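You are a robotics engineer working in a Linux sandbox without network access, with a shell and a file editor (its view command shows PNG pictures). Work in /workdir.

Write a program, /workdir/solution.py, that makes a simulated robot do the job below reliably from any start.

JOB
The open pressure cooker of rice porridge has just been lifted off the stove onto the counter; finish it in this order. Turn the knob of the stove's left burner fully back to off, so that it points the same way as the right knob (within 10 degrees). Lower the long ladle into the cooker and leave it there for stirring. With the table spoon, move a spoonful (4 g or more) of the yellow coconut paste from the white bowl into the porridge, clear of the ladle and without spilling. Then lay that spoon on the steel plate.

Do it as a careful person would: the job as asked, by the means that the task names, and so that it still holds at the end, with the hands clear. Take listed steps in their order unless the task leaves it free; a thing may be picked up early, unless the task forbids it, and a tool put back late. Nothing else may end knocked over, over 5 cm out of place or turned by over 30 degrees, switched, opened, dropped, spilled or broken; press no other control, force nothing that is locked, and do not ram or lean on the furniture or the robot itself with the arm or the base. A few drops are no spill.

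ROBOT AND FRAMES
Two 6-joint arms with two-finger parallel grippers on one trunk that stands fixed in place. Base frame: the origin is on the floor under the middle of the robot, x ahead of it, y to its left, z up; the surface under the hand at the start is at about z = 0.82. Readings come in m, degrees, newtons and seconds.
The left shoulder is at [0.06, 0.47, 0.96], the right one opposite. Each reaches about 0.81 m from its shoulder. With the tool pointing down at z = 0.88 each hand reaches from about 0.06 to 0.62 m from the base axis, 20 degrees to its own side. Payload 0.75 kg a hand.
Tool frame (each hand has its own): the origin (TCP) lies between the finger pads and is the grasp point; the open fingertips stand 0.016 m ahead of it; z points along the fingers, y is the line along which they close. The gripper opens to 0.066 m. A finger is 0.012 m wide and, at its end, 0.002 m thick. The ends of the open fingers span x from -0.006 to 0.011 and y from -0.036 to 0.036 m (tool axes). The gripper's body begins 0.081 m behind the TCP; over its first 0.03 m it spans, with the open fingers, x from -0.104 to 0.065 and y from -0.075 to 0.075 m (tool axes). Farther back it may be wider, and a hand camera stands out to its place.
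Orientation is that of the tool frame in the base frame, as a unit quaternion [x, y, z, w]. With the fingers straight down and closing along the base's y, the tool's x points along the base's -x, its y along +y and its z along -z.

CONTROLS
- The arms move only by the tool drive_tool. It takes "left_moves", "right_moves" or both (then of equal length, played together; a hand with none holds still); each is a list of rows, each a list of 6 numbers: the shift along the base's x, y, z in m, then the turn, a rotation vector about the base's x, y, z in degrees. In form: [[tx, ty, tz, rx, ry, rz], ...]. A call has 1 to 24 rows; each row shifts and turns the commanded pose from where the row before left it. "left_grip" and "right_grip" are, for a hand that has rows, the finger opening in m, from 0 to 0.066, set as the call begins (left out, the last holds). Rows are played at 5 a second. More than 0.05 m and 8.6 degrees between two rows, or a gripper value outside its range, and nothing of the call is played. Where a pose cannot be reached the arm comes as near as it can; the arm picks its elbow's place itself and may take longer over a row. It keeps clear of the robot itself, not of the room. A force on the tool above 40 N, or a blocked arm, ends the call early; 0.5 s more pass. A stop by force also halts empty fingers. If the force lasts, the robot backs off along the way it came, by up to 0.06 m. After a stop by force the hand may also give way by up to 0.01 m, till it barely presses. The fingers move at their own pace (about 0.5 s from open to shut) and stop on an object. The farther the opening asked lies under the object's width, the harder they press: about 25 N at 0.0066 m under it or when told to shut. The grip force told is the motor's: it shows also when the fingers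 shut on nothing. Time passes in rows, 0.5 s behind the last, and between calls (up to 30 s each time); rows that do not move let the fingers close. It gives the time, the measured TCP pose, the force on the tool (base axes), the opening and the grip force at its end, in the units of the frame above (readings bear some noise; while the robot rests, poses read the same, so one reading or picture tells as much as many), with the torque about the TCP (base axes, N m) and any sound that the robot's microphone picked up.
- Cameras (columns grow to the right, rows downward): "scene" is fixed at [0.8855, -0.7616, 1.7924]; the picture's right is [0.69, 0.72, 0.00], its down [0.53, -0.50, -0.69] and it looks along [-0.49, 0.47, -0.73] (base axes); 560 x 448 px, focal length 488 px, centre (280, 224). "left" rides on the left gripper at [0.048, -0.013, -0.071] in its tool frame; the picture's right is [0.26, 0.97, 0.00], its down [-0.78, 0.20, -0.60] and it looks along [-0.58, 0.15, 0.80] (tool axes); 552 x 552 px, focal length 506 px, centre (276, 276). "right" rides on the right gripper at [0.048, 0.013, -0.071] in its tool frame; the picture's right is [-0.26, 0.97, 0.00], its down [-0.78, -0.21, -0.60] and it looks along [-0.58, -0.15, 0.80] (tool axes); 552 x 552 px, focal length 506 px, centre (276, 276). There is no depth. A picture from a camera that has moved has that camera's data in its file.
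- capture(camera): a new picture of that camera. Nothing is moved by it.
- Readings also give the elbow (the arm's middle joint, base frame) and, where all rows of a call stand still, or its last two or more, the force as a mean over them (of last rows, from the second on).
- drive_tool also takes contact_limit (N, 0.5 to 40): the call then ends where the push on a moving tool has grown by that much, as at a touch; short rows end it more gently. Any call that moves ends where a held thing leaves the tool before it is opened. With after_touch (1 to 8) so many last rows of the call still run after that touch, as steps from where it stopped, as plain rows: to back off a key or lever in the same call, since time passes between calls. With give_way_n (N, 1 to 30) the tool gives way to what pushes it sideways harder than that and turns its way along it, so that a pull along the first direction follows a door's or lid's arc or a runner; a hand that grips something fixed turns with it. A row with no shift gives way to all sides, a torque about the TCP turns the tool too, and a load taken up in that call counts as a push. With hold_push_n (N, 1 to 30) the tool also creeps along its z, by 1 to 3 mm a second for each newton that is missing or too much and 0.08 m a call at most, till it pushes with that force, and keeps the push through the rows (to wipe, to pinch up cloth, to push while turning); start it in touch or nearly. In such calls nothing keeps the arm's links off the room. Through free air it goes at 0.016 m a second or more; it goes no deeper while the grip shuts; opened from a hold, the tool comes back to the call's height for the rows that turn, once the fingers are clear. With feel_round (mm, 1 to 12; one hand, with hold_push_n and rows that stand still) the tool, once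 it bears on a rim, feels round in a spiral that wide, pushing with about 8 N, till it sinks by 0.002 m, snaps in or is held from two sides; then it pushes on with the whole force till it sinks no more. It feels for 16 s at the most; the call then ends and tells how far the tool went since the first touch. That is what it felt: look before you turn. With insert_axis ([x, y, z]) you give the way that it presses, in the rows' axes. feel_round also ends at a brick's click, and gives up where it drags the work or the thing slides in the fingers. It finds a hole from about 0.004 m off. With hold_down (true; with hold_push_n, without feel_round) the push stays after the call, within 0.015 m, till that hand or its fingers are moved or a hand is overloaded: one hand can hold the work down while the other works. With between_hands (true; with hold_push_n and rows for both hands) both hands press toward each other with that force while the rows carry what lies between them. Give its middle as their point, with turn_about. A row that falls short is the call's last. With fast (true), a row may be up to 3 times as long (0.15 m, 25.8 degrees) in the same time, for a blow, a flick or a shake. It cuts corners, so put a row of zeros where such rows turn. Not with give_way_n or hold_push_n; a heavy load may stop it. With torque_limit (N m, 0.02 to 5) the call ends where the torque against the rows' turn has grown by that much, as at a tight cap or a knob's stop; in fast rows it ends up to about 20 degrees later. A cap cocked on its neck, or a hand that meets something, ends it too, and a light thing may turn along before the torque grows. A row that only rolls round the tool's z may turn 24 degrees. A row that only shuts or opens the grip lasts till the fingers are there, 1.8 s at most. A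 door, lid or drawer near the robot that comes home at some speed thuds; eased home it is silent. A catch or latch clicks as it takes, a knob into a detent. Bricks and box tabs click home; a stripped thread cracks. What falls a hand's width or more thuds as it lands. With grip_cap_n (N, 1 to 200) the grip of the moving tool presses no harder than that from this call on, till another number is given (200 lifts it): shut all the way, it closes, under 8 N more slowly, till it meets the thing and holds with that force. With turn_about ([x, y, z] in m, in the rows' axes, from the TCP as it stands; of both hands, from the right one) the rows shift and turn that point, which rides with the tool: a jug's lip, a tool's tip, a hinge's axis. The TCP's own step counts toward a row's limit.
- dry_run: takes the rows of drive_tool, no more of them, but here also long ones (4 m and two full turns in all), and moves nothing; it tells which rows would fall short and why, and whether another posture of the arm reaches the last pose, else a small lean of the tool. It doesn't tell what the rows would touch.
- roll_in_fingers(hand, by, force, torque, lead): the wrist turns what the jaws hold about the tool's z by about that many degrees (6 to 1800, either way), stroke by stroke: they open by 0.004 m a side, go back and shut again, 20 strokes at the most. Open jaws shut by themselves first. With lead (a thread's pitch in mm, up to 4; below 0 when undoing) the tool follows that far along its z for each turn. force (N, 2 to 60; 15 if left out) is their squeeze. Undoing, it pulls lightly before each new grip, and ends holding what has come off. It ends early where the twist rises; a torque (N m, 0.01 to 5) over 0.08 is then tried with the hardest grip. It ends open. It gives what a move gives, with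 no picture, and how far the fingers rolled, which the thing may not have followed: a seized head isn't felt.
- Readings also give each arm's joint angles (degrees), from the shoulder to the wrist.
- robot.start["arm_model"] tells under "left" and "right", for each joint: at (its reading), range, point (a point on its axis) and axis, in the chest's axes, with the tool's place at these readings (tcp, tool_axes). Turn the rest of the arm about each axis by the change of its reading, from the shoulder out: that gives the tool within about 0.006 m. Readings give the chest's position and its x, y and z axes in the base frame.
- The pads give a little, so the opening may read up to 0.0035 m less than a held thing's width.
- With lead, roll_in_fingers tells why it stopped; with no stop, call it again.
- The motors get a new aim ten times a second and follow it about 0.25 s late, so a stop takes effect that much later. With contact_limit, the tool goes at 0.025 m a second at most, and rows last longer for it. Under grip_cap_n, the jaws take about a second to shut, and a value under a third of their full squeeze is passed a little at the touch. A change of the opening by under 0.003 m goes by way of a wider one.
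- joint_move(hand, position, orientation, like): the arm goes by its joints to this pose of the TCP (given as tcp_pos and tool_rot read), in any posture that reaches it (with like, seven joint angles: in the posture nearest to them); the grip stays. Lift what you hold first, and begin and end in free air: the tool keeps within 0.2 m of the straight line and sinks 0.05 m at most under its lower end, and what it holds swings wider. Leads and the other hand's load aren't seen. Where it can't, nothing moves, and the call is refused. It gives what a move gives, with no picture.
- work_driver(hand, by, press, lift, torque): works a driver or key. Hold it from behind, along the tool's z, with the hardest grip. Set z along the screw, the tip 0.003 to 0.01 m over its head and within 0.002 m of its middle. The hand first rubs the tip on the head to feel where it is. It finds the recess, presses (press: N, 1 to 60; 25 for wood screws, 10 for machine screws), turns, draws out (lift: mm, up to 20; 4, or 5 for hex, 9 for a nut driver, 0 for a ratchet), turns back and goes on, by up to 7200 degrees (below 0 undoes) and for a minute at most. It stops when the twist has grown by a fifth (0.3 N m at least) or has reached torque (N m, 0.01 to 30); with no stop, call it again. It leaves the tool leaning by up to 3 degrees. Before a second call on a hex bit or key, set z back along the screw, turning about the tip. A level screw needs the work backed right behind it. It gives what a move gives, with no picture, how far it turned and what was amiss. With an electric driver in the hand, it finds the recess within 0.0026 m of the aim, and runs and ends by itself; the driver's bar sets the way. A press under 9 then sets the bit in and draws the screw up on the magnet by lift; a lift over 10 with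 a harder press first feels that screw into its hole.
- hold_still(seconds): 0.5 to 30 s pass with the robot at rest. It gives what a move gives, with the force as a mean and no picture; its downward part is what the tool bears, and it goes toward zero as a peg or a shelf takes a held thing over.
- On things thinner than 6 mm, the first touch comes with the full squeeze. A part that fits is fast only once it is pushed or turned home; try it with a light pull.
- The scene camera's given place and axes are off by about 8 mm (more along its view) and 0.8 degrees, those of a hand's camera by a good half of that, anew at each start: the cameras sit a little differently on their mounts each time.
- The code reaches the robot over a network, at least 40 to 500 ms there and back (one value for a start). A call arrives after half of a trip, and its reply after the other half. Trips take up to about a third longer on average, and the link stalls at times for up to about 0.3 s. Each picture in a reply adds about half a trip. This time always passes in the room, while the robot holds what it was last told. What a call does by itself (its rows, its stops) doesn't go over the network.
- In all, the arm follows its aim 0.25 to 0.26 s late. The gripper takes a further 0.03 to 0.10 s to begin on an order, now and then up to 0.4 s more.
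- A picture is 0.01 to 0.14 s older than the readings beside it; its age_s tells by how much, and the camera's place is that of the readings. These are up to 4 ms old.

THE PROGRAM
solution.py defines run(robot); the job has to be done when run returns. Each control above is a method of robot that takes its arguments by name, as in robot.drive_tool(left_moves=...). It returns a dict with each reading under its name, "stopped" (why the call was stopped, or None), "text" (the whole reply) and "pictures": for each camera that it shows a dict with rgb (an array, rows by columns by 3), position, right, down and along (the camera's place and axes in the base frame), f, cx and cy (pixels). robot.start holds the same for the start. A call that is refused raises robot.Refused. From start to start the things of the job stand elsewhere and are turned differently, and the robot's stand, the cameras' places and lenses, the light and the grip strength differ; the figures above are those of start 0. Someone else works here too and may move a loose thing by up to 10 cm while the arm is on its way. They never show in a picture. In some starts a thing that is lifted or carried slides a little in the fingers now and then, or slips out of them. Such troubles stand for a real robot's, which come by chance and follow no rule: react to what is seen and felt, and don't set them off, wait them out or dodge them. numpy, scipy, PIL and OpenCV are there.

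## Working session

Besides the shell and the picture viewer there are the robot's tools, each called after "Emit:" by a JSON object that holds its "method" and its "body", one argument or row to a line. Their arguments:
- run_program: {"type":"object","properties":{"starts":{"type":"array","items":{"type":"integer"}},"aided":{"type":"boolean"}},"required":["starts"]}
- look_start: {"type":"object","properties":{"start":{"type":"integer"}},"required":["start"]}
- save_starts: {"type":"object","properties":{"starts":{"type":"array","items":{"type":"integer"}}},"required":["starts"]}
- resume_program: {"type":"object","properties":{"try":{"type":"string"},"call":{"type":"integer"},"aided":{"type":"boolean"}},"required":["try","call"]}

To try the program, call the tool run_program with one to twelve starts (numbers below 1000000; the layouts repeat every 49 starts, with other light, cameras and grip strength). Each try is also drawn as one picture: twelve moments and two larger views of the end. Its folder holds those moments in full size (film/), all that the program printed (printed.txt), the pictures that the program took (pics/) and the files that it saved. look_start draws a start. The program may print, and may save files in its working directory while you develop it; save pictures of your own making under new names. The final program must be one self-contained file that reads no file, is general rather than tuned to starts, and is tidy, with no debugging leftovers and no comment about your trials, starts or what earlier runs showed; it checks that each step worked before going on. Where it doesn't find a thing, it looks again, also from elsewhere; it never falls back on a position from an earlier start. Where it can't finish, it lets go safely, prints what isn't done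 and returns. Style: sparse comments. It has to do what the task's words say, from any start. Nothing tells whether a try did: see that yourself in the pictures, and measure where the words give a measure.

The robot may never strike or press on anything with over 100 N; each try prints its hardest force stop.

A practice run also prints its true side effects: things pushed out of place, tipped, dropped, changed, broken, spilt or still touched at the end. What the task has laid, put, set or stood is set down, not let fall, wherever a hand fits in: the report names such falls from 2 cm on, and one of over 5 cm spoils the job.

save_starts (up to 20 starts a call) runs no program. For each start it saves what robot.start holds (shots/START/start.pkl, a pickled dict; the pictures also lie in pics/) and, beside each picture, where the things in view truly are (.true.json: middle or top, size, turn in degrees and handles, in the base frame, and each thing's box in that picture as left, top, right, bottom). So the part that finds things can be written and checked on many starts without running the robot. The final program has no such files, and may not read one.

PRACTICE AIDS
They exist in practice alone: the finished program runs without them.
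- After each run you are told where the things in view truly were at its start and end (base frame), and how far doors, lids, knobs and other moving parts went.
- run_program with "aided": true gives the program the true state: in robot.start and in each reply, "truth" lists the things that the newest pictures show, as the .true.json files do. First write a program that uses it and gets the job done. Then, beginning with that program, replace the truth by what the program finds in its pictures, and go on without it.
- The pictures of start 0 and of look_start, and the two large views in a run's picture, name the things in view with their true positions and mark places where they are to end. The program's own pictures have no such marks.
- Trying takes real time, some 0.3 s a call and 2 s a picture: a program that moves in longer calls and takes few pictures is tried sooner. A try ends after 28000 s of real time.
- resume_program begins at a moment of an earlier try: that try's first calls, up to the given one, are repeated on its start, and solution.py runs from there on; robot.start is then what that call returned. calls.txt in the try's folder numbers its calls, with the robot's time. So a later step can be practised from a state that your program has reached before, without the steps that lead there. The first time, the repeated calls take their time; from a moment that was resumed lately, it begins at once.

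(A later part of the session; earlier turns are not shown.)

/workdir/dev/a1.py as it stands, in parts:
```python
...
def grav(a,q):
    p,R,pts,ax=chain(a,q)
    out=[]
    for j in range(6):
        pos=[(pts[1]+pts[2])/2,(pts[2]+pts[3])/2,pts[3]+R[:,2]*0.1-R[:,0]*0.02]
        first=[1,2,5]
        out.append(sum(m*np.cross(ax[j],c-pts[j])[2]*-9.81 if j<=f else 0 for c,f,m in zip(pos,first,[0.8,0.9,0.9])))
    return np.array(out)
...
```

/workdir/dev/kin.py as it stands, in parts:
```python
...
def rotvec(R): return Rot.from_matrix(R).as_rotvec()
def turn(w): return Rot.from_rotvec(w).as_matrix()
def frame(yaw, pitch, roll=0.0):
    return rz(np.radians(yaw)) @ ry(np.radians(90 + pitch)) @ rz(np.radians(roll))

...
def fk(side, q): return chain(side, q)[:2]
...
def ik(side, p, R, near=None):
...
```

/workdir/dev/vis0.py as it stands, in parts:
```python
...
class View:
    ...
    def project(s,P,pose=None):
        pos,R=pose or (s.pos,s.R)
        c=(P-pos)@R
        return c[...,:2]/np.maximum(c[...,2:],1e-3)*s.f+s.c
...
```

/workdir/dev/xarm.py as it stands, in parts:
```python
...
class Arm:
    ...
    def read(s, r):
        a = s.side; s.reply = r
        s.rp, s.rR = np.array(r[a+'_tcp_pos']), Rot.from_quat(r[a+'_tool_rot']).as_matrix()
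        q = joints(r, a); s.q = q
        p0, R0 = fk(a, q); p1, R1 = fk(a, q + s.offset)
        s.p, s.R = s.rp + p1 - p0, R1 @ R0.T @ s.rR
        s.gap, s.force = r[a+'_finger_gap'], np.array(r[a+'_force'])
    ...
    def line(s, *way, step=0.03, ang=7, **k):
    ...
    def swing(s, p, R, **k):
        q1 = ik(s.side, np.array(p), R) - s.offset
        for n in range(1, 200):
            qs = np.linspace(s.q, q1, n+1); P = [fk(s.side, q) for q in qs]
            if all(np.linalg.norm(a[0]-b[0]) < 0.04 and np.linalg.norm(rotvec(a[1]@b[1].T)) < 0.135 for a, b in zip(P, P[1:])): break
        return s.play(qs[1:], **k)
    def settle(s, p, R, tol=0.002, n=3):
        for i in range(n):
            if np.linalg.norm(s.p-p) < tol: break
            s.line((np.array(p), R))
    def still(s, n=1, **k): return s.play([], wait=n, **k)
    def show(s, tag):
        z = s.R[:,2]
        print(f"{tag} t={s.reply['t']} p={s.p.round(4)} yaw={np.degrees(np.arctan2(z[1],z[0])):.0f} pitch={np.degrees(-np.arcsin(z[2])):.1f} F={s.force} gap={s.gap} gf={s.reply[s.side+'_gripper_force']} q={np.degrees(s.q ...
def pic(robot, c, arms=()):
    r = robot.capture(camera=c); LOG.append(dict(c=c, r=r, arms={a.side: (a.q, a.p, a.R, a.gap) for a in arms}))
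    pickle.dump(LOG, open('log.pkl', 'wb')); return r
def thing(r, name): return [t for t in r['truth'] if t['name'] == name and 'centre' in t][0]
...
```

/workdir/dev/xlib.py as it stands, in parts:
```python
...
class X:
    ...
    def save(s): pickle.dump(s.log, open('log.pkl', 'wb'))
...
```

View /workdir/dev/m0.png

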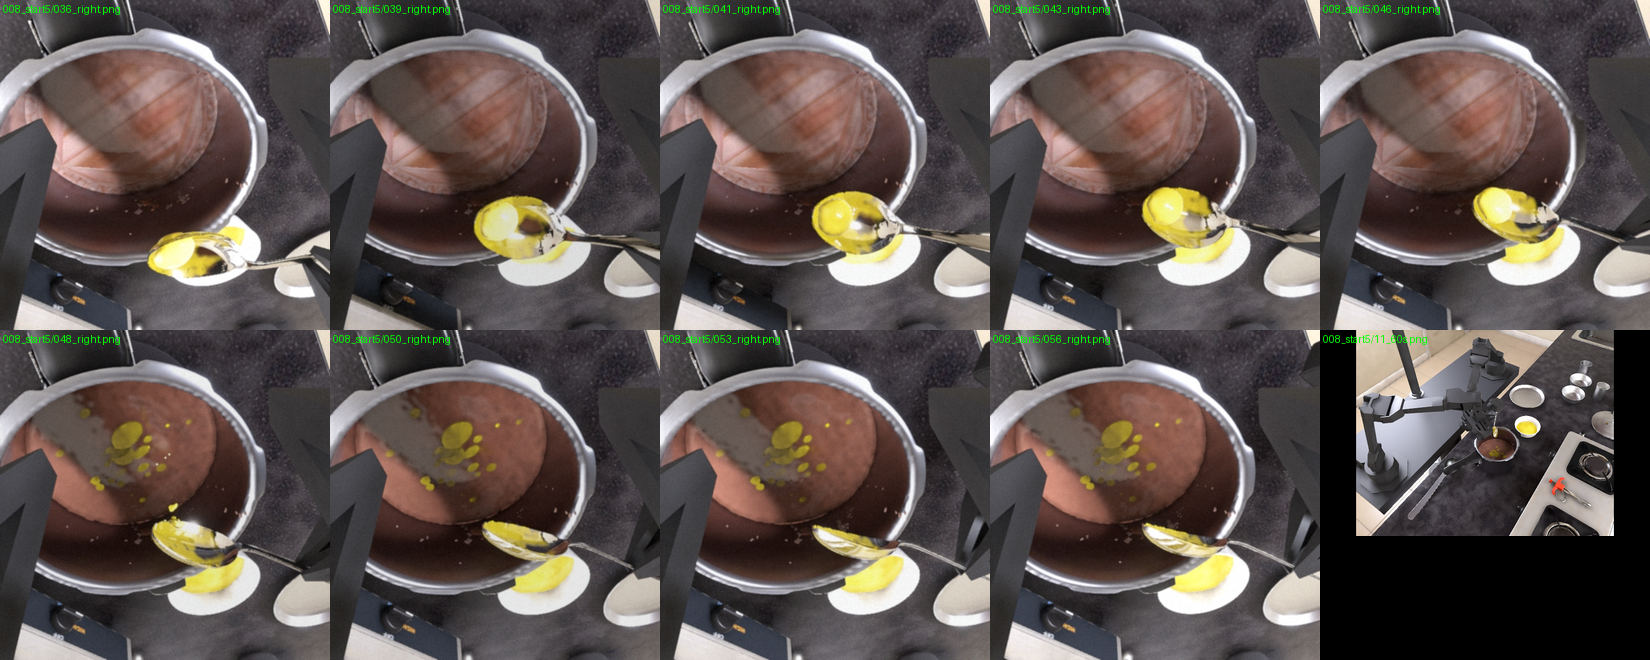

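```bash
cd /workdir; cat > dev/e6.py <<'E'
def run(robot):
    L = Arm(robot, 'left', [0.1,-0.6,0.41,0.05,0.05,-4.62]); A = (L,)
    K = np.array([0.665,0.02,0.873])
    L.swing(np.array([0.52,0.11,1.0]), frame(-30,60))
    for d, yaw, pitch in ((0.10,-30,50),(0.05,-30,45),(0.035,-8,38),(0.035,-50,40),(0.04,-35,58)):
        R = frame(yaw,pitch); L.line((K-R[:,2]*d*1.5, R), (K-R[:,2]*d, R), wait=2); L.show('v'); pic(robot,'left',A)
    L.line((np.array([0.52,0.11,1.0]), frame(-30,60)))
    L.line((np.array([0.52,0.14,0.93]), frame(-20,60)),grip=0.066)
    L.line((np.array([0.50,0.13,0.95]), frame(-20,85)),grip=0.066)
    for g in (0.066,0.05,0.035,0.02,0.01,0.0):
        L.still(4, grip=g); L.show('g'); pic(robot,'left',A)
E
cat dev/kin.py dev/xarm.py dev/e6.py > solution.py; sed -i 's/    L.line((np.array(\[0.52,0.14,0.93\]).*//' solution.py
```

```text
(no output)
```

Emit:
{"method": "run_program", "body": {
  "starts": [5],
  "aided": true
}}

```text
start 5: the program crashed; ended at 11 s after 9 calls; force stops 1, the hardest at 40 N; side effects: none; picture: runs/009_start5/film.png
truly, at the start (base frame, m): left burner knob middle [0.666, 0.02, 0.873], turned to 90.0 degrees (shut 0.0, open 180.0); ladle middle [0.298, -0.397, 0.825], turned -89.0 degrees; pressure cooker middle [0.432, -0.177, 0.89], turned 0.0 degrees; spoon middle [0.269, 0.115, 0.829], turned -86.0 degrees; white bowl of coconut paste middle [0.47, 0.13, 0.85], turned -90.0 degrees; steel plate top [0.357, 0.365, 0.821], turned 96.0 degrees; steel plate middle [0.357, 0.365, 0.83], turned 96.0 degrees
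truly, at the end (base frame, m): left burner knob middle [0.667, 0.02, 0.873], turned to 90.0 degrees (shut 0.0, open 180.0); ladle middle [0.298, -0.397, 0.825], turned -89.0 degrees; pressure cooker middle [0.432, -0.177, 0.89], turned 0.0 degrees; spoon middle [0.269, 0.115, 0.829], turned -86.0 degrees; white bowl of coconut paste middle [0.47, 0.13, 0.85], turned -90.0 degrees; steel plate top [0.357, 0.365, 0.821], turned 96.0 degrees; lighter button middle [0.717, -0.133, 0.916], slid to -0.0 (shut 0.0, open 0.014); left pan support middle [0.845, 0.049, 0.919], turned -90.0 degrees; left burner head middle [0.845, 0.049, 0.914], turned -90.0 degrees; gas lighter middle [0.806, -0.139, 0.915], turned -94.0 degrees; gas stove middle [0.825, -0.147, 0.867], turned -90.0 degrees; pressure weight middle [0.735, 0.265, 0.837], turned -90.0 degrees; right burner knob middle [0.666, -0.291, 0.873], turned to 0.0 degrees (shut 0.0, open 180.0); right pan support middle [0.843, -0.322, 0.919], turned -90.0 degrees; right burner head middle [0.843, -0.322, 0.914], turned -90.0 degrees; steel plate middle [0.357, 0.365, 0.83], turned 96.0 degrees
truly, parts that move: left burner knob turns from 0 (shut) to 180 (open) degrees: 90 at the start, 90 to 90 on the way, 90 at the end; lighter button slides from 0 (shut) to 14 (open) mm: -0 at the start, -0 to -0 on the way, -0 at the end; right burner knob turns from 0 (shut) to 180 (open) degrees: 0 at the start, 0 to 0 on the way, 0 at the end
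v t=4.2 p=[0.6104 0.0539 0.9386] yaw=-30 pitch=50.2 F=[-26.5  21.   -4. ] gap=0.0661 gf=0.0 q=[-39.  49.  45.   8.  47.  -7.]
v t=5.7 p=[0.6351 0.0377 0.9085] yaw=-30 pitch=45.1 F=[-28.6  22.3  -1.9] gap=0.0661 gf=0.0 q=[-39.  56.  40.  10.  40.  -9.]
v t=7.7 p=[0.6338 0.0236 0.8939] yaw=-8 pitch=37.9 F=[-23.9  24.5   1.8] gap=0.0661 gf=0.1 q=[-46.  65.  29.  40.  48. -49.]
   !! ['stops so far: 1, the hardest at 40 N', 'stopped in row 9 (left hand): the force on the tool passed its limit at 40 N (the readings are from after the stop); the commanded pose is now the measured one']
v t=10.4 p=[0.642  0.0357 0.8952] yaw=-52 pitch=40.4 F=[11.2 -6.   1.1] gap=0.0657 gf=0.1 q=[-33.  58.  41. -25.  36.  35.]
Traceback (most recent call last):
  File "solution.py", line 135, in run
    R = frame(yaw,pitch); L.line((K-R[:,2]*d*1.5, R), (K-R[:,2]*d, R), wait=2); L.show('v'); pic(robot,'left',A)
                          ~~~~~~^^^^^^^^^^^^^^^^^^^^^^^^^^^^^^^^^^^^^^^^^^^^^^
  File "solution.py", line 97, in line
    assert q is not None and (q > LIMITS[:,0]).all() and (q < LIMITS[:,1]).all(), (pp, q)
           ^^^^^^^^^^^^^^^^^^^^^^^^^^^^^^^^^^^^^^^^^^^^^^^^^^^^^^^^^^^^^^^^^^^^^
AssertionError: (array([0.63971441, 0.03760764, 0.91671016]), None)
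```

```bash
cd /workdir; python3 - <<'E'
from PIL import Image
import glob, numpy as np
fs=sorted(f for f in glob.glob('runs/009_start5/pics/*left.png') if '000_' not in f)
im=Image.new('RGB',(1600,1200))
for i,f in enumerate(fs):
    a=np.asarray(Image.open(f).convert('RGB')).astype(float)/255
    a=Image.fromarray((a**0.55*255).astype(np.uint8)).crop((100,60,500,360)).resize((800,600),Image.LANCZOS)
    im.paste(a,(i%2*800,i//2*600))
im.save('dev/m0.png')
E
```

```text
(no output)
```

View /workdir/dev/m0.png

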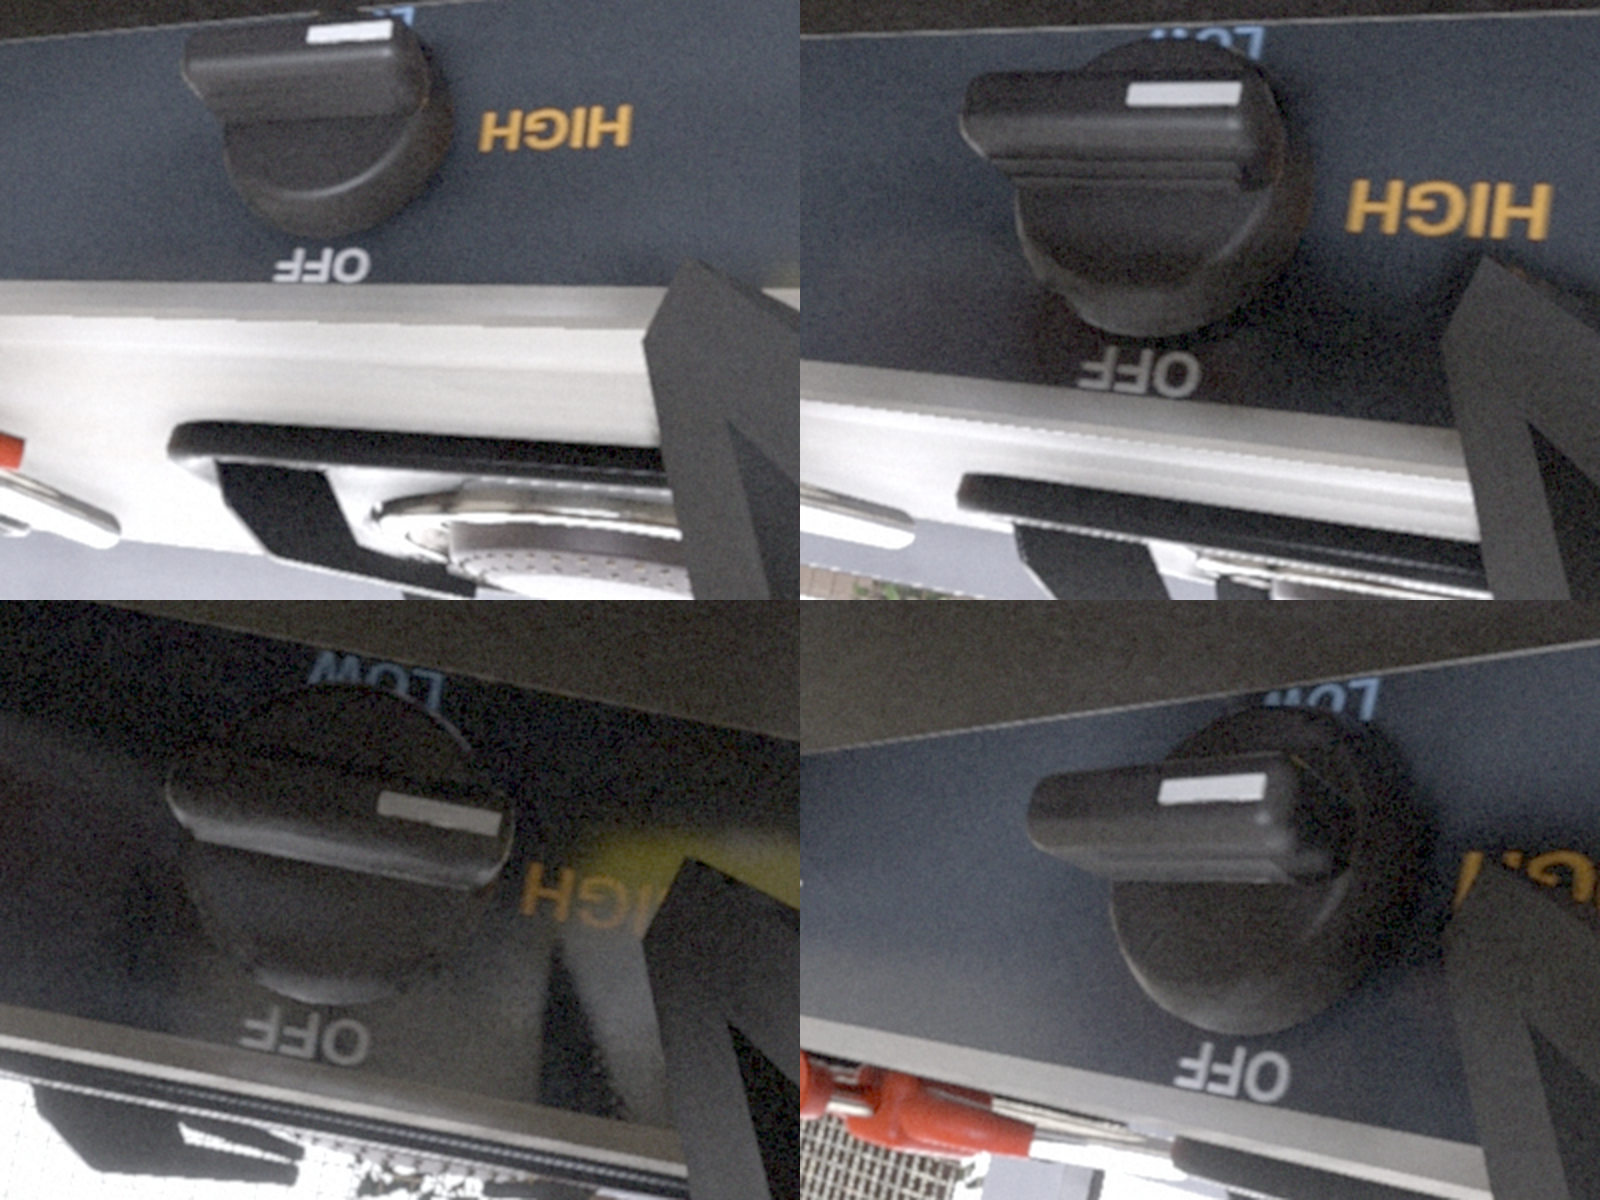

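```bash
cd /workdir/dev; cat > a5.py <<'E'
from vis0 import *
import pickle
np.set_printoptions(precision=1,suppress=True,linewidth=170)
L=pickle.load(open('../runs/009_start5/log.pkl','rb'))
cal=np.array([0.1,-0.6,0.41,0.05,0.05,-4.62,-8.32,0.93,-2.99,-0.4,0.64,-0.08])
V=[]
for e in L:
    v=View(e['r']['pictures']['left']); q=e['arms']['left'][0]; p0,R0=fk('left',q); p1,R1=fk('left',q+np.radians(cal[:6]))
    v.pos,v.R=p1+R1@(R0.T@(v.pos-p0)+cal[6:9]*1e-3),R1@turn(np.radians(cal[9:]))@R0.T@v.R; V.append(v)
obs=[dict(mi=(308,34),mo=(392,29),off=(321,265),hi=(482,132),ho=(631,125)),
dict(mi=(1127,95),mo=(1242,95),off=(1140,372),hi=(1350,207),ho=(1548,212)),
dict(mi=(379,802),mo=(501,825),off=(306,1036),hi=(526,891),low=(375,676)),
dict(mi=(1160,792),mo=(1265,786),off=(1232,1072),hi=(1462,875))]
def pts(x):
    return {k:np.array([0.675,0.02,0.873])+np.array(p)*1e-3 for k,p in dict(mi=(x[0],x[1],0),mo=(x[0],x[2],0),off=(0,0,x[3]),hi=(0,x[4],0),ho=(0,x[5],0),low=(0,0,-x[3])).items()}
def pose(x,i):
    y=x[6:12]+x[12+6*i:18+6*i]; K=np.array([0.675,0.02,0.873]); T=turn(np.radians(y[3:]))
    return K+T@(V[i].pos-K)+y[:3]*1e-3,T@V[i].R
def res(x):
    o=[];P=pts(x)
    for i,ob in enumerate(obs):
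        for k,uv in ob.items():
            o+=list(V[i].project(P[k],pose(x,i))-[100+(uv[0]-i%2*800)/2-0.5,60+(uv[1]-i//2*600)/2-.5])
    return np.r_[o,x[6:12]*0.1,x[12:]*np.tile([1,1,1,2,2,2],4)]
f=least_squares(res,np.r_[-24,5,15,24,25,45,np.zeros(30)]); x=f.x; print(x[:6],x[6:12],x[12:],f.fun[:38])
out=np.zeros((1200,1600,3),np.uint8)
for i,v in enumerate(V):
    a=cv2.resize(((v.rgb[60:360,100:500]/255)**0.55*255).astype(np.uint8),None,fx=2,fy=2,interpolation=cv2.INTER_CUBIC)
    def draw(P,c): cv2.polylines(a,[np.int32(((v.project(np.array([0.675,0.02,0.873])+np.array(P)*1e-3,pose(x,i))-[100,60]+0.5)*2))],True,c,1)
    t=np.linspace(0,6.283,50)
    draw(np.c_[0*t-1,19*np.cos(t),19*np.sin(t)],(0,255,0)); draw(np.c_[0*t-11,17.5*np.cos(t),17.5*np.sin(t)],(255,0,0))
    for d in (-11,x[0]): draw([[d,-18,-4.5],[d,18,-4.5],[d,18,4.5],[d,-18,4.5]],(0,255,255))
    for z in (-29,29): draw([[0,-40,z],[0,60,z]],(255,0,255))
    out[i//2*600:i//2*600+600,i%2*800:i%2*800+800]=a
cv2.imwrite('m0.png',cv2.resize(out[...,::-1],None,fx=.75,fy=.75,interpolation=cv2.INTER_AREA))
E
python3 a5.py
```

```text
[-25.9   3.1  15.7  23.4  23.7  46.6] [-2.  -0.3 -7.3  0.5  0.4  0.8] [ 0.5  0.   0.5 -0.1  0.1  0.1 -0.   0.1  0.   0.   0.1  0.  -0.4  0.2 -0.1 -0.3  0.3 -0.  -0.1 -0.4 -0.5  0.3 -0.5 -0.1] [ 0.   0.6 -0.1 -0.3  0.1 -0.   0.3 -0.2 -0.1  0.1  0.4  0.4 -0.3 -0.  -0.5 -0.1  0.3 -0.3  0.1 -0.  -0.1 -0.   0.   0.4  0.3  0.5 -0.2 -0.6 -0.  -0.4 -0.3  0.2  0.2
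 -1.   0.3 -0.8 -0.2  1.5]
```

View /workdir/dev/m0.png

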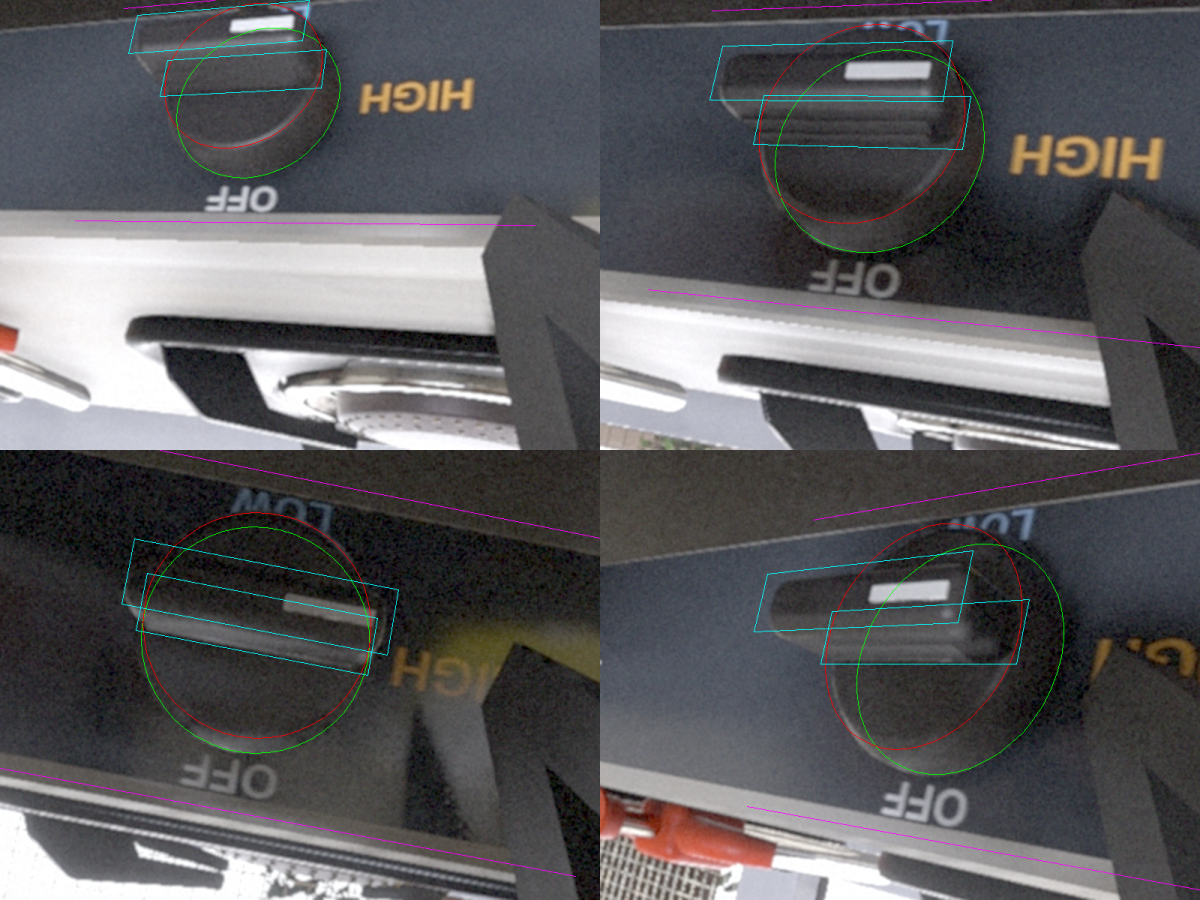

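```bash
cd /workdir; cat > dev/e6.py <<'E'
def run(robot):
    L = Arm(robot, 'left', [0.1,-0.6,0.41,0.05,0.05,-4.62]); A = (L,)
    L.swing(np.array([0.35,0.36,0.97]), frame(0,118)); L.line((np.array([0.35,0.36,0.865]), frame(0,118)))
    for g in (0.066,0.045,0.025,0.01,0.0):
        L.still(4, grip=g); L.show('g'); pic(robot,'left',A)
    L.line((np.array([0.35,0.36,0.97]), frame(0,110)))
    K = np.array([0.675,0.02,0.873])+[0.002,0,0.007]; R = frame(-28,38)
    def at(x,y,z): return K+np.array([x,y,z])*1e-3 - R@[0.002,0,0.016], R
    def rep(tag):
        L.show(tag); print('    tip', ((L.p+L.R@[0.002,0,0.016]-K)*1e3).round(1), 'knob', thing(L.reply,'left burner knob')['now'])
    L.swing(*at(-70,20,70)); robot.hold_still(seconds=20)
    L.line(at(-19,-11,25)); rep('pre'); L.settle(*at(-18,-11,20)); rep('pre'); pic(robot,'left',A)
    for z in (10,0,-8,-16):
        L.line(at(-18,-11,z), step=0.004); rep('down'); pic(robot,'left',A)
    L.line(at(-45,-5,0), at(-40,22,16)); rep('out'); L.line(at(-18,22,12)); L.settle(*at(-18,22,12)); rep('in'); pic(robot,'left',A)
    for y in (12,6,0,-4):
        L.line(at(-18,y,12), step=0.004); rep('side')
    pic(robot,'left',A)
    L.line(at(-22,14,14), at(-70,30,50), grip=0.0); rep('end'); L.still(3,grip=0.066); pic(robot,'left',A)
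E
cat dev/kin.py dev/xarm.py dev/e6.py > solution.py
```

```text
(no output)
```

Emit:
{"method": "run_program", "body": {
  "starts": [5],
  "aided": true
}}

```text
start 5: the program ran to its end; ended at 57 s after 39 calls; force stops 1, the hardest at 40 N; side effects: the machine was left at fault (leak stove); picture: runs/010_start5/film.png
truly, at the start (base frame, m): left burner knob middle [0.666, 0.02, 0.873], turned to 90.0 degrees (shut 0.0, open 180.0); ladle middle [0.298, -0.397, 0.825], turned -89.0 degrees; pressure cooker middle [0.432, -0.177, 0.89], turned 0.0 degrees; spoon middle [0.269, 0.115, 0.829], turned -86.0 degrees; white bowl of coconut paste middle [0.47, 0.13, 0.85], turned -90.0 degrees; steel plate top [0.357, 0.365, 0.821], turned 96.0 degrees; steel plate middle [0.357, 0.365, 0.83], turned 96.0 degrees
truly, at the end (base frame, m): left burner knob middle [0.666, 0.02, 0.873], turned to 5.0 degrees (shut 0.0, open 180.0); ladle middle [0.298, -0.397, 0.825], turned -89.0 degrees; pressure cooker middle [0.432, -0.177, 0.89], turned 0.0 degrees; spoon middle [0.269, 0.115, 0.829], turned -86.0 degrees; white bowl of coconut paste middle [0.47, 0.13, 0.85], turned -90.0 degrees; lighter button middle [0.717, -0.133, 0.916], slid to -0.0 (shut 0.0, open 0.014); left burner head middle [0.844, 0.05, 0.914], turned -90.0 degrees; left pan support middle [0.844, 0.05, 0.919], turned -90.0 degrees; gas lighter middle [0.805, -0.139, 0.915], turned -94.0 degrees; pressure weight middle [0.735, 0.265, 0.837], turned -90.0 degrees; gas stove middle [0.824, -0.147, 0.867], turned -90.0 degrees; right burner knob middle [0.666, -0.291, 0.873], turned to 0.0 degrees (shut 0.0, open 180.0); steel plate middle [0.357, 0.365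, 0.83], turned 96.0 degrees; right burner head middle [0.843, -0.321, 0.914], turned -90.0 degrees; right pan support middle [0.843, -0.321, 0.919], turned -90.0 degrees
truly, parts that move: left burner knob turns from 0 (shut) to 180 (open) degrees: 90 at the start, -0 to 90 on the way, 5 at the end; lighter button slides from 0 (shut) to 14 (open) mm: -0 at the start, -0 to -0 on the way, -0 at the end; right burner knob turns from 0 (shut) to 180 (open) degrees: 0 at the start, 0 to 0 on the way, 0 at the end
.8 q=[-16.  19. 107.  -8.  80.  -8.]
pre t=38.4 p=[0.6486 0.014  0.9153] yaw=-28 pitch=37.4 F=[-27.7  24.3  -0.9] gap=0.0 gf=24.2 q=[-40.  60.  34.  16.  35. -16.]
    tip [-18.3 -11.5  24. ] knob 90.0
pre t=39.3 p=[0.6495 0.0144 0.9115] yaw=-28 pitch=38.1 F=[-12.2   9.9   1.3] gap=0.0 gf=24.3 q=[-40.  62.  32.  16.  36. -16.]
    tip [-17.5 -10.9  20. ] knob 90.0
down t=40.6 p=[0.6502 0.0159 0.9029] yaw=-27 pitch=37.8 F=[10.1 -9.5  4.7] gap=0.0 gf=24.1 q=[-40.  62.  34.  18.  34. -18.]
    tip [-16.6  -9.4  11.5] knob 90.0
down t=41.9 p=[0.6496 0.0145 0.8996] yaw=-28 pitch=37.6 F=[-22.9  20.5   3.8] gap=0.0 gf=24.0 q=[-40.  62.  35.  18.  34. -18.]
    tip [-17.3 -10.9   8.2] knob 89.2
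down t=43.6 p=[0.6466 0.0105 0.8857] yaw=-28 pitch=37.5 F=[-3.5  3.2  4.1] gap=0.0 gf=23.9 q=[-41.  62.  36.  19.  32. -19.]
    tip [-20.3 -14.9  -5.7] knob 38.8
down t=44.9 p=[0.6461 0.0103 0.8725] yaw=-28 pitch=38.3 F=[-27.2  24.    5.9] gap=0.0 gf=24.3 q=[-41.  64.  35.  19.  32. -19.]
    tip [-20.9 -15.  -19. ] knob 20.6
out t=46.4 p=[0.6286 0.0511 0.8725] yaw=-27 pitch=40.7 F=[ 22.8 -21.   -5.6] gap=0.0 gf=24.3 q=[-39.  53.  56.  22.  24. -22.]
    tip [-38.8  26.1 -19.4] knob 12.8
in t=49.0 p=[0.6489 0.0467 0.9029] yaw=-28 pitch=38.0 F=[-22.3  19.4   1.3] gap=0.0 gf=24.0 q=[-38.  54.  48.  17.  27. -17.]
    tip [-18.1  21.4  11.5] knob 12.8
side t=50.3 p=[0.6482 0.0378 0.9037] yaw=-28 pitch=37.9 F=[-24.3  21.8   0. ] gap=0.0 gf=23.7 q=[-39.  56.  46.  17.  29. -17.]
    tip [-18.7  12.4  12.3] knob 12.8
side t=51.5 p=[0.6526 0.0365 0.9059] yaw=-27 pitch=37.8 F=[-25.1  24.3   0.8] gap=0.0 gf=24.2 q=[-39.  57.  42.  18.  30. -18.]
    tip [-14.3  11.3  14.5] knob 12.1
   !! ['heard: click']
side t=52.8 p=[0.6554 0.0336 0.9044] yaw=-27 pitch=38.0 F=[-27.4  28.4   2.4] gap=0.0 gf=24.5 q=[-39.  59.  39.  17.  32. -17.]
    tip [-11.4   8.4  13. ] knob -0.0
   !! ['stops so far: 1, the hardest at 40 N', 'stopped in row 1 (left hand): the force on the tool passed its limit at 40 N (the readings are from after the stop); the commanded pose is now the measured one']
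side t=53.4 p=[0.6574 0.0364 0.9048] yaw=-27 pitch=38.0 F=[-1.2  2.1  0.6] gap=0.0 gf=0.1 q=[-38.  59.  39.  17.  32. -17.]
    tip [-9.4 11.3 13.4] knob 0.9
   !! ['stops so far: 1, the hardest at 40 N']
end t=54.9 p=[0.5971 0.0532 0.9264] yaw=-28 pitch=39.1 F=[ 20.3 -18.   -2.6] gap=0.0 gf=0.1 q=[-41.  42.  66.  26.  24. -27.]
    tip [-70.   28.   34.8] knob 5.0
   !! ['stops so far: 1, the hardest at 40 N']
```

```bash
cd /workdir; cat > dev/e7.py <<'E'
def run(robot):
    out = []
    for side, poses in (('left', [([0.40,0.25,1.05],frame(-30,80)), ([0.58,0.10,1.0],frame(-30,40))]), ('right', [([0.3,-0.45,1.0],frame(10,80))])):
        L = Arm(robot, side)
        for p, R in poses:
            r = robot.joint_move(hand=side, position=p, orientation=[float(v) for v in Rot.from_matrix(R).as_quat()]); L.read(r)
            print(side, 'joint_move err', ((L.rp-p)*1e3).round(1), np.degrees(rotvec(L.rR@R.T)).round(2), L.force, r['t'], [l for l in r['text'].split('\n') if not l.startswith(('left','right','t:','chest'))])
            q0 = ik(side, np.array(p), R, L.q); qc = q0.copy()
            for k, amp in enumerate([3,-1,-0.5,-0.5,-0.5,-0.5,-3,0.5,0.5,0.5,0.5,1,2,0]):
                d = np.radians(amp)*np.array([1,-1,1,1,-1,1])
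                n = int(max(1, abs(amp)//1)); rows = []
                for i in range(n):
                    a, b = fk(side, qc), fk(side, qc+d/n); qc = qc+d/n
                    rows.append([float(v) for v in np.r_[b[0]-a[0], np.degrees(rotvec(b[1]@a[1].T))]])
                r = robot.drive_tool(**{side+'_moves': rows}); L.read(r)
                q = ik(side, L.rp, L.rR, L.q)
                out.append((side, q0, amp, qc.copy(), q, L.force, r[side+'_wrist_torque']))
    pickle.dump(out, open('log.pkl','wb'))
E
cat dev/kin.py dev/xarm.py dev/e7.py > solution.py
```

```text
(no output)
```

Emit:
{"method": "run_program", "body": {
  "starts": [5,2,4]
}}

```text
start 5: the program ran to its end; ended at 41 s after 45 calls; force stops 0; side effects: the machine was left at fault (leak stove); picture: runs/011_start5/film.png
truly, at the start (base frame, m): left burner knob middle [0.666, 0.02, 0.873], turned to 90.0 degrees (shut 0.0, open 180.0); ladle middle [0.298, -0.397, 0.825], turned -89.0 degrees; pressure cooker middle [0.432, -0.177, 0.89], turned 0.0 degrees; spoon middle [0.269, 0.115, 0.829], turned -86.0 degrees; white bowl of coconut paste middle [0.47, 0.13, 0.85], turned -90.0 degrees; steel plate top [0.357, 0.365, 0.821], turned 96.0 degrees; steel plate middle [0.357, 0.365, 0.83], turned 96.0 degrees
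truly, at the end (base frame, m): left burner knob middle [0.666, 0.02, 0.873], turned to 90.0 degrees (shut 0.0, open 180.0); ladle middle [0.298, -0.397, 0.825], turned -89.0 degrees; pressure cooker middle [0.432, -0.177, 0.89], turned 0.0 degrees; spoon middle [0.269, 0.115, 0.829], turned -86.0 degrees; white bowl of coconut paste middle [0.47, 0.13, 0.85], turned -90.0 degrees; steel plate top [0.357, 0.365, 0.821], turned 96.0 degrees; pressure weight middle [0.735, 0.265, 0.837], turned -90.0 degrees; left burner head middle [0.844, 0.05, 0.914], turned -90.0 degrees; left pan support middle [0.844, 0.05, 0.919], turned -90.0 degrees; lighter button middle [0.716, -0.132, 0.916], slid to -0.0 (shut 0.0, open 0.014); gas lighter middle [0.805, -0.139, 0.915], turned -94.0 degrees; gas stove middle [0.824, -0.147, 0.867], turned -90.0 degrees; steel plate middle [0.357, 0.365, 0.83], turned 96.0 degrees; steel bowl middle [0.585, 0.51, 0.845], turned -90.0 degrees; right burner knob middle [0.666, -0.291, 0.873], turned to 0.0 degrees (shut 0.0, open 180.0)
truly, parts that move: left burner knob turns from 0 (shut) to 180 (open) degrees: 90 at the start, 90 to 90 on the way, 90 at the end; lighter button slides from 0 (shut) to 14 (open) mm: -0 at the start, -0 to -0 on the way, -0 at the end; right burner knob turns from 0 (shut) to 180 (open) degrees: 0 at the start, 0 to 0 on the way, 0 at the end
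left joint_move err [  1.4  -3.3 -13.1] [1.12 1.75 0.15] [ 15.8 -10.9   6.2] 1.6 []
left joint_move err [ -2.9   4.1 -11.6] [0.9  1.35 0.06] [-16.7  13.   -1.3] 15.3 []
right joint_move err [-0.4  0.3 -4.8] [-0.2   1.58 -0.1 ] [10.5  2.6  4.6] 29.5 []

start 2: the program ran to its end; ended at 57 s after 45 calls; force stops 0; side effects: the machine was left at fault (leak stove); picture: runs/011_start2/film.png
truly, at the start (base frame, m): left burner knob middle [0.666, 0.02, 0.873], turned to 90.0 degrees (shut 0.0, open 180.0); ladle middle [0.298, -0.397, 0.825], turned -89.0 degrees; pressure cooker middle [0.432, -0.177, 0.89], turned 0.0 degrees; spoon middle [0.305, 0.096, 0.829], turned -168.0 degrees; white bowl of coconut paste middle [0.49, 0.099, 0.85], turned -85.0 degrees; steel plate top [0.336, 0.323, 0.821], turned 160.0 degrees; steel plate middle [0.336, 0.323, 0.83], turned 160.0 degrees
truly, at the end (base frame, m): left burner knob middle [0.666, 0.02, 0.873], turned to 90.0 degrees (shut 0.0, open 180.0); ladle middle [0.298, -0.397, 0.825], turned -89.0 degrees; pressure cooker middle [0.432, -0.177, 0.89], turned 0.0 degrees; spoon middle [0.305, 0.096, 0.829], turned -168.0 degrees; white bowl of coconut paste middle [0.49, 0.099, 0.85], turned -85.0 degrees; steel plate top [0.336, 0.323, 0.821], turned 160.0 degrees; pressure weight middle [0.735, 0.265, 0.837], turned -90.0 degrees; left burner head middle [0.844, 0.05, 0.914], turned -90.0 degrees; left pan support middle [0.844, 0.05, 0.919], turned -90.0 degrees; lighter button middle [0.716, -0.132, 0.916], slid to -0.0 (shut 0.0, open 0.014); gas lighter middle [0.805, -0.139, 0.915], turned -94.0 degrees; steel plate middle [0.336, 0.323, 0.83], turned 160.0 degrees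; gas stove middle [0.824, -0.147, 0.867], turned -90.0 degrees; steel bowl middle [0.585, 0.51, 0.845], turned -90.0 degrees; right burner knob middle [0.666, -0.291, 0.873], turned to 0.0 degrees (shut 0.0, open 180.0); milk pan middle [0.65, -0.69, 0.869], turned -110.0 degrees
truly, parts that move: left burner knob turns from 0 (shut) to 180 (open) degrees: 90 at the start, 90 to 90 on the way, 90 at the end; lighter button slides from 0 (shut) to 14 (open) mm: -0 at the start, -0 to -0 on the way, -0 at the end; right burner knob turns from 0 (shut) to 180 (open) degrees: 0 at the start, 0 to 0 on the way, 0 at the end
left joint_move err [  1.5  -2.4 -13.3] [1.05 1.89 0.03] [ 14.1 -10.7   4.9] 1.7 []
left joint_move err [ -2.7   3.8 -12.3] [1.05 1.31 0.  ] [-16.   11.8  -1. ] 20.4 []
right joint_move err [-0.2  0.7 -4. ] [-0.05  1.24 -0.09] [9.6 2.8 4.5] 39.7 []

start 4: the program ran to its end; ended at 44 s after 45 calls; force stops 0; side effects: the machine was left at fault (leak stove); picture: runs/011_start4/film.png
truly, at the start (base frame, m): left burner knob middle [0.666, 0.02, 0.873], turned to 90.0 degrees (shut 0.0, open 180.0); ladle middle [0.298, -0.397, 0.825], turned -89.0 degrees; pressure cooker middle [0.507, -0.201, 0.89], turned 7.0 degrees; spoon middle [0.31, 0.113, 0.829], turned -125.0 degrees; white bowl of coconut paste middle [0.469, 0.092, 0.85], turned 5.0 degrees; steel plate top [0.352, 0.372, 0.821], turned 156.0 degrees; steel plate middle [0.352, 0.372, 0.83], turned 156.0 degrees
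truly, at the end (base frame, m): left burner knob middle [0.666, 0.02, 0.873], turned to 90.0 degrees (shut 0.0, open 180.0); ladle middle [0.298, -0.397, 0.825], turned -89.0 degrees; pressure cooker middle [0.507, -0.201, 0.89], turned 7.0 degrees; spoon middle [0.31, 0.113, 0.829], turned -125.0 degrees; white bowl of coconut paste middle [0.469, 0.092, 0.85], turned 5.0 degrees; steel plate top [0.352, 0.372, 0.821], turned 156.0 degrees; pressure weight middle [0.735, 0.265, 0.837], turned -90.0 degrees; left burner head middle [0.844, 0.05, 0.914], turned -90.0 degrees; left pan support middle [0.844, 0.05, 0.919], turned -90.0 degrees; lighter button middle [0.716, -0.132, 0.916], slid to -0.0 (shut 0.0, open 0.014); gas lighter middle [0.805, -0.139, 0.915], turned -94.0 degrees; gas stove middle [0.824, -0.147, 0.867], turned -90.0 degrees; steel plate middle [0.352, 0.372, 0.83], turned 156.0 degrees; right burner knob middle [0.666, -0.291, 0.873], turned to 0.0 degrees (shut 0.0, open 180.0); steel bowl middle [0.585, 0.51, 0.845], turned -90.0 degrees
truly, parts that move: left burner knob turns from 0 (shut) to 180 (open) degrees: 90 at the start, 90 to 90 on the way, 90 at the end; lighter button slides from 0 (shut) to 14 (open) mm: -0 at the start, -0 to -0 on the way, -0 at the end; right burner knob turns from 0 (shut) to 180 (open) degrees: 0 at the start, 0 to 0 on the way, 0 at the end
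left joint_move err [  1.   -2.3 -14.2] [1.21 2.08 0.15] [14.  -9.   4.6] 1.6 []
left joint_move err [ -2.6   3.5 -11.7] [1.07 1.57 0.11] [-14.   12.1  -0.5] 16.3 []
right joint_move err [ 0.1  0.1 -4.1] [0.14 1.49 0.05] [10.4  1.2  4.2] 31.4 []
```

```bash
cd /workdir/dev; cat > a6.py <<'E'
from kin import *
import pickle
np.set_printoptions(precision=2,suppress=True,linewidth=170)
exec(open('a1.py').read().split("a='left'")[0])
for run in (5,2,4):
    L=pickle.load(open(f'../runs/011_start{run}/log.pkl','rb'))
    for b in range(3):
        B=L[b*14:b*14+14]; E=np.array([np.degrees(qc-q) for side,q0,amp,qc,q,F,T in B]); sg=np.array([1,-1,1,1,-1,1])
        if run==5 and b==1:
            for e,x in zip(E,B): print(x[2],e*sg,x[5])
        pos=(E[0]+E[12])/2; neg=E[6]
        print(run,B[0][0],'f',(pos-neg)/2*sg,'G',(pos+neg)/2,'grav',grav(B[0][0],B[0][1]))
E
python3 a6.py
```

```text
5 left f [0.14 0.86 0.52 0.14 0.2  0.15] G [-0.12 -1.05 -0.22  0.1  -0.31 -0.03] grav [ 0.    5.82  4.3  -0.02  0.33 -0.  ]
3 [ 0.32  3.12  0.65 -0.14  0.78  0.53] [ 18.3 -13.8  -1.2]
-1 [-0.01  2.05 -0.48 -0.56  0.09  0.18] [-8.4  7.4 -6.8]
-0.5 [-0.1   1.58 -0.86 -0.45 -0.3   0.2 ] [-9.9  8.1 -6. ]
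-0.5 [-0.02  1.06 -0.75 -0.34 -0.04  0.38] [-13.2  10.6  -4.6]
-0.5 [-0.14  0.56 -0.65  0.11 -0.01 -0.1 ] [-17.1  13.4  -4.7]
-0.5 [-0.05  0.44 -0.68 -0.33  0.13  0.19] [-17.3  14.3  -3.4]
-3 [ 0.04  0.26 -0.92 -0.47 -0.02  0.49] [-17.7  15.8  -2.6]
0.5 [ 0.14  0.91 -0.12  0.29  0.33 -0.12] [ 0.8 -1.3  3.2]
0.5 [ 0.1   1.4   0.11  0.47  0.02 -0.17] [ 9.7 -9.1  4.2]
0.5 [ 0.05  1.88 -0.15  0.53  0.09 -0.21] [ 13.7 -11.8   2.4]
0.5 [ 0.12  2.41  0.19  0.55  0.57 -0.05] [ 17.9 -14.2   1.1]
1 [ 0.33  2.58 -0.59 -0.82 -0.17  1.  ] [ 19.1 -15.1  -0.1]
2 [ 0.31  2.76 -0.02 -0.63  0.47  1.14] [ 20.2 -14.4   0. ]
0 [ 0.29  2.75 -0.07 -0.61  0.43  0.83] [ 16.9 -12.9   0.2]
5 left f [0.14 1.34 0.62 0.04 0.32 0.17] G [ 0.18 -1.6  -0.3  -0.43 -0.3   0.66] grav [ 0.    8.84  4.65 -0.1   0.76 -0.  ]
5 right f [-0.04  0.61  0.39  0.24  0.43 -0.2 ] G [ 0.12 -0.54 -0.35 -0.03 -0.03  0.17] grav [ 0.    2.32  4.23 -0.03  0.33  0.  ]
2 left f [0.17 0.89 0.46 0.25 0.17 0.18] G [-0.07 -0.97 -0.52 -0.03  0.14  0.03] grav [ 0.    5.82  4.3  -0.02  0.33 -0.  ]
2 left f [ 0.15  1.27  0.6   0.32  0.28 -0.06] G [-0.05 -1.49 -0.38  0.16 -0.26 -0.26] grav [ 0.    8.84  4.65 -0.1   0.76 -0.  ]
2 right f [ 0.03  0.5   0.36  0.31  0.34 -0.12] G [ 0.28 -0.49 -0.4  -0.08  0.02  0.25] grav [ 0.    2.32  4.23 -0.03  0.33  0.  ]
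4 left f [0.13 1.16 0.77 0.21 0.62 0.18] G [ 0.25 -1.1  -0.43 -0.18 -0.    0.4 ] grav [ 0.    5.82  4.3  -0.02  0.33 -0.  ]
4 left f [0.18 1.33 0.57 0.06 0.29 0.36] G [ 0.04 -1.44 -0.54  0.01 -0.22  0.15] grav [ 0.    8.84  4.65 -0.1   0.76 -0.  ]
4 right f [0.04 0.6  0.52 0.27 0.4  0.16] G [ 0.04 -0.46 -0.44  0.05  0.03  0.01] grav [ 0.    2.32  4.23 -0.03  0.33  0.  ]
```

```bash
cd /workdir; cat > dev/e8.py <<'E'
def run(robot):
    L = Arm(robot, 'left', [0.1,-0.6,0.41,0.05,0.05,-4.62]); Rt = Arm(robot, 'right'); A = (L, Rt)
    Rt.swing(np.array([0.30,-0.27,1.12]), frame(75,40))
    for yaw in (0,-90):
        L.swing(np.array([0.36,0.16,1.04]), frame(yaw,90), grip=0.0 if yaw==0 else 0.04); L.still(2); pic(robot,'right',A)
E
cat dev/kin.py dev/xarm.py dev/e8.py > solution.py
```

```text
(no output)
```

Emit:
{"method": "run_program", "body": {
  "starts": [5],
  "aided": true
}}

```text
start 5: the program ran to its end; ended at 10 s after 7 calls; force stops 0; side effects: none; picture: runs/012_start5/film.png
truly, at the start (base frame, m): left burner knob middle [0.666, 0.02, 0.873], turned to 90.0 degrees (shut 0.0, open 180.0); ladle middle [0.298, -0.397, 0.825], turned -89.0 degrees; pressure cooker middle [0.432, -0.177, 0.89], turned 0.0 degrees; spoon middle [0.269, 0.115, 0.829], turned -86.0 degrees; white bowl of coconut paste middle [0.47, 0.13, 0.85], turned -90.0 degrees; steel plate top [0.357, 0.365, 0.821], turned 96.0 degrees; steel plate middle [0.357, 0.365, 0.83], turned 96.0 degrees
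truly, at the end (base frame, m): left burner knob middle [0.666, 0.02, 0.873], turned to 90.0 degrees (shut 0.0, open 180.0); ladle middle [0.298, -0.397, 0.825], turned -89.0 degrees; pressure cooker middle [0.432, -0.177, 0.89], turned 0.0 degrees; spoon middle [0.269, 0.115, 0.829], turned -86.0 degrees; white bowl of coconut paste middle [0.47, 0.13, 0.85], turned -90.0 degrees; steel plate top [0.357, 0.365, 0.821], turned 96.0 degrees; steel plate middle [0.357, 0.365, 0.83], turned 96.0 degrees; right burner knob middle [0.666, -0.291, 0.873], turned to 0.0 degrees (shut 0.0, open 180.0); pressure weight middle [0.735, 0.265, 0.837], turned -90.0 degrees
truly, parts that move: left burner knob turns from 0 (shut) to 180 (open) degrees: 90 at the start, 90 to 90 on the way, 90 at the end; right burner knob turns from 0 (shut) to 180 (open) degrees: 0 at the start, 0 to 0 on the way, 0 at the end
```

```bash
cd /workdir/dev; cat > a7.py <<'E'
from vis0 import *
import pickle,glob
L=pickle.load(open(sorted(glob.glob('../runs/012_start5/log.pkl'))[-1],'rb'))
out=[]
for i,e in enumerate(L):
    v=View(e['r']['pictures']['right']); q,p,R,gap=e['arms']['left']
    a,z=np.meshgrid(np.arange(-0.14,0.14,0.0004),np.arange(-0.25,0.04,0.0004))
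    P=p+a[...,None]*R[:,i]+z[...,None]*R[:,2]
    uv=v.project(P).astype(np.float32); im=cv2.remap(((v.rgb/255)**0.6*255).astype(np.uint8),uv[...,0],uv[...,1],cv2.INTER_CUBIC)
    for k in range(-14,15,2):
        x=int((k/100+0.14)/0.0004); cv2.line(im,(x,0),(x,im.shape[0]),(0,200,0) if k else (255,0,0),1); cv2.putText(im,str(k),(x+2,12),0,0.4,(255,0,0))
    for k in range(-24,5,2):
        y=int((k/100+0.25)/0.0004); cv2.line(im,(0,y),(im.shape[1],y),(0,200,0) if k else (255,0,0),1); cv2.putText(im,str(k),(2,y-2),0,0.4,(255,0,0))
    out.append(im)
cv2.imwrite('m0.png',np.hstack(out)[...,::-1])
E
python3 a7.py
```

```text
(no output)
```

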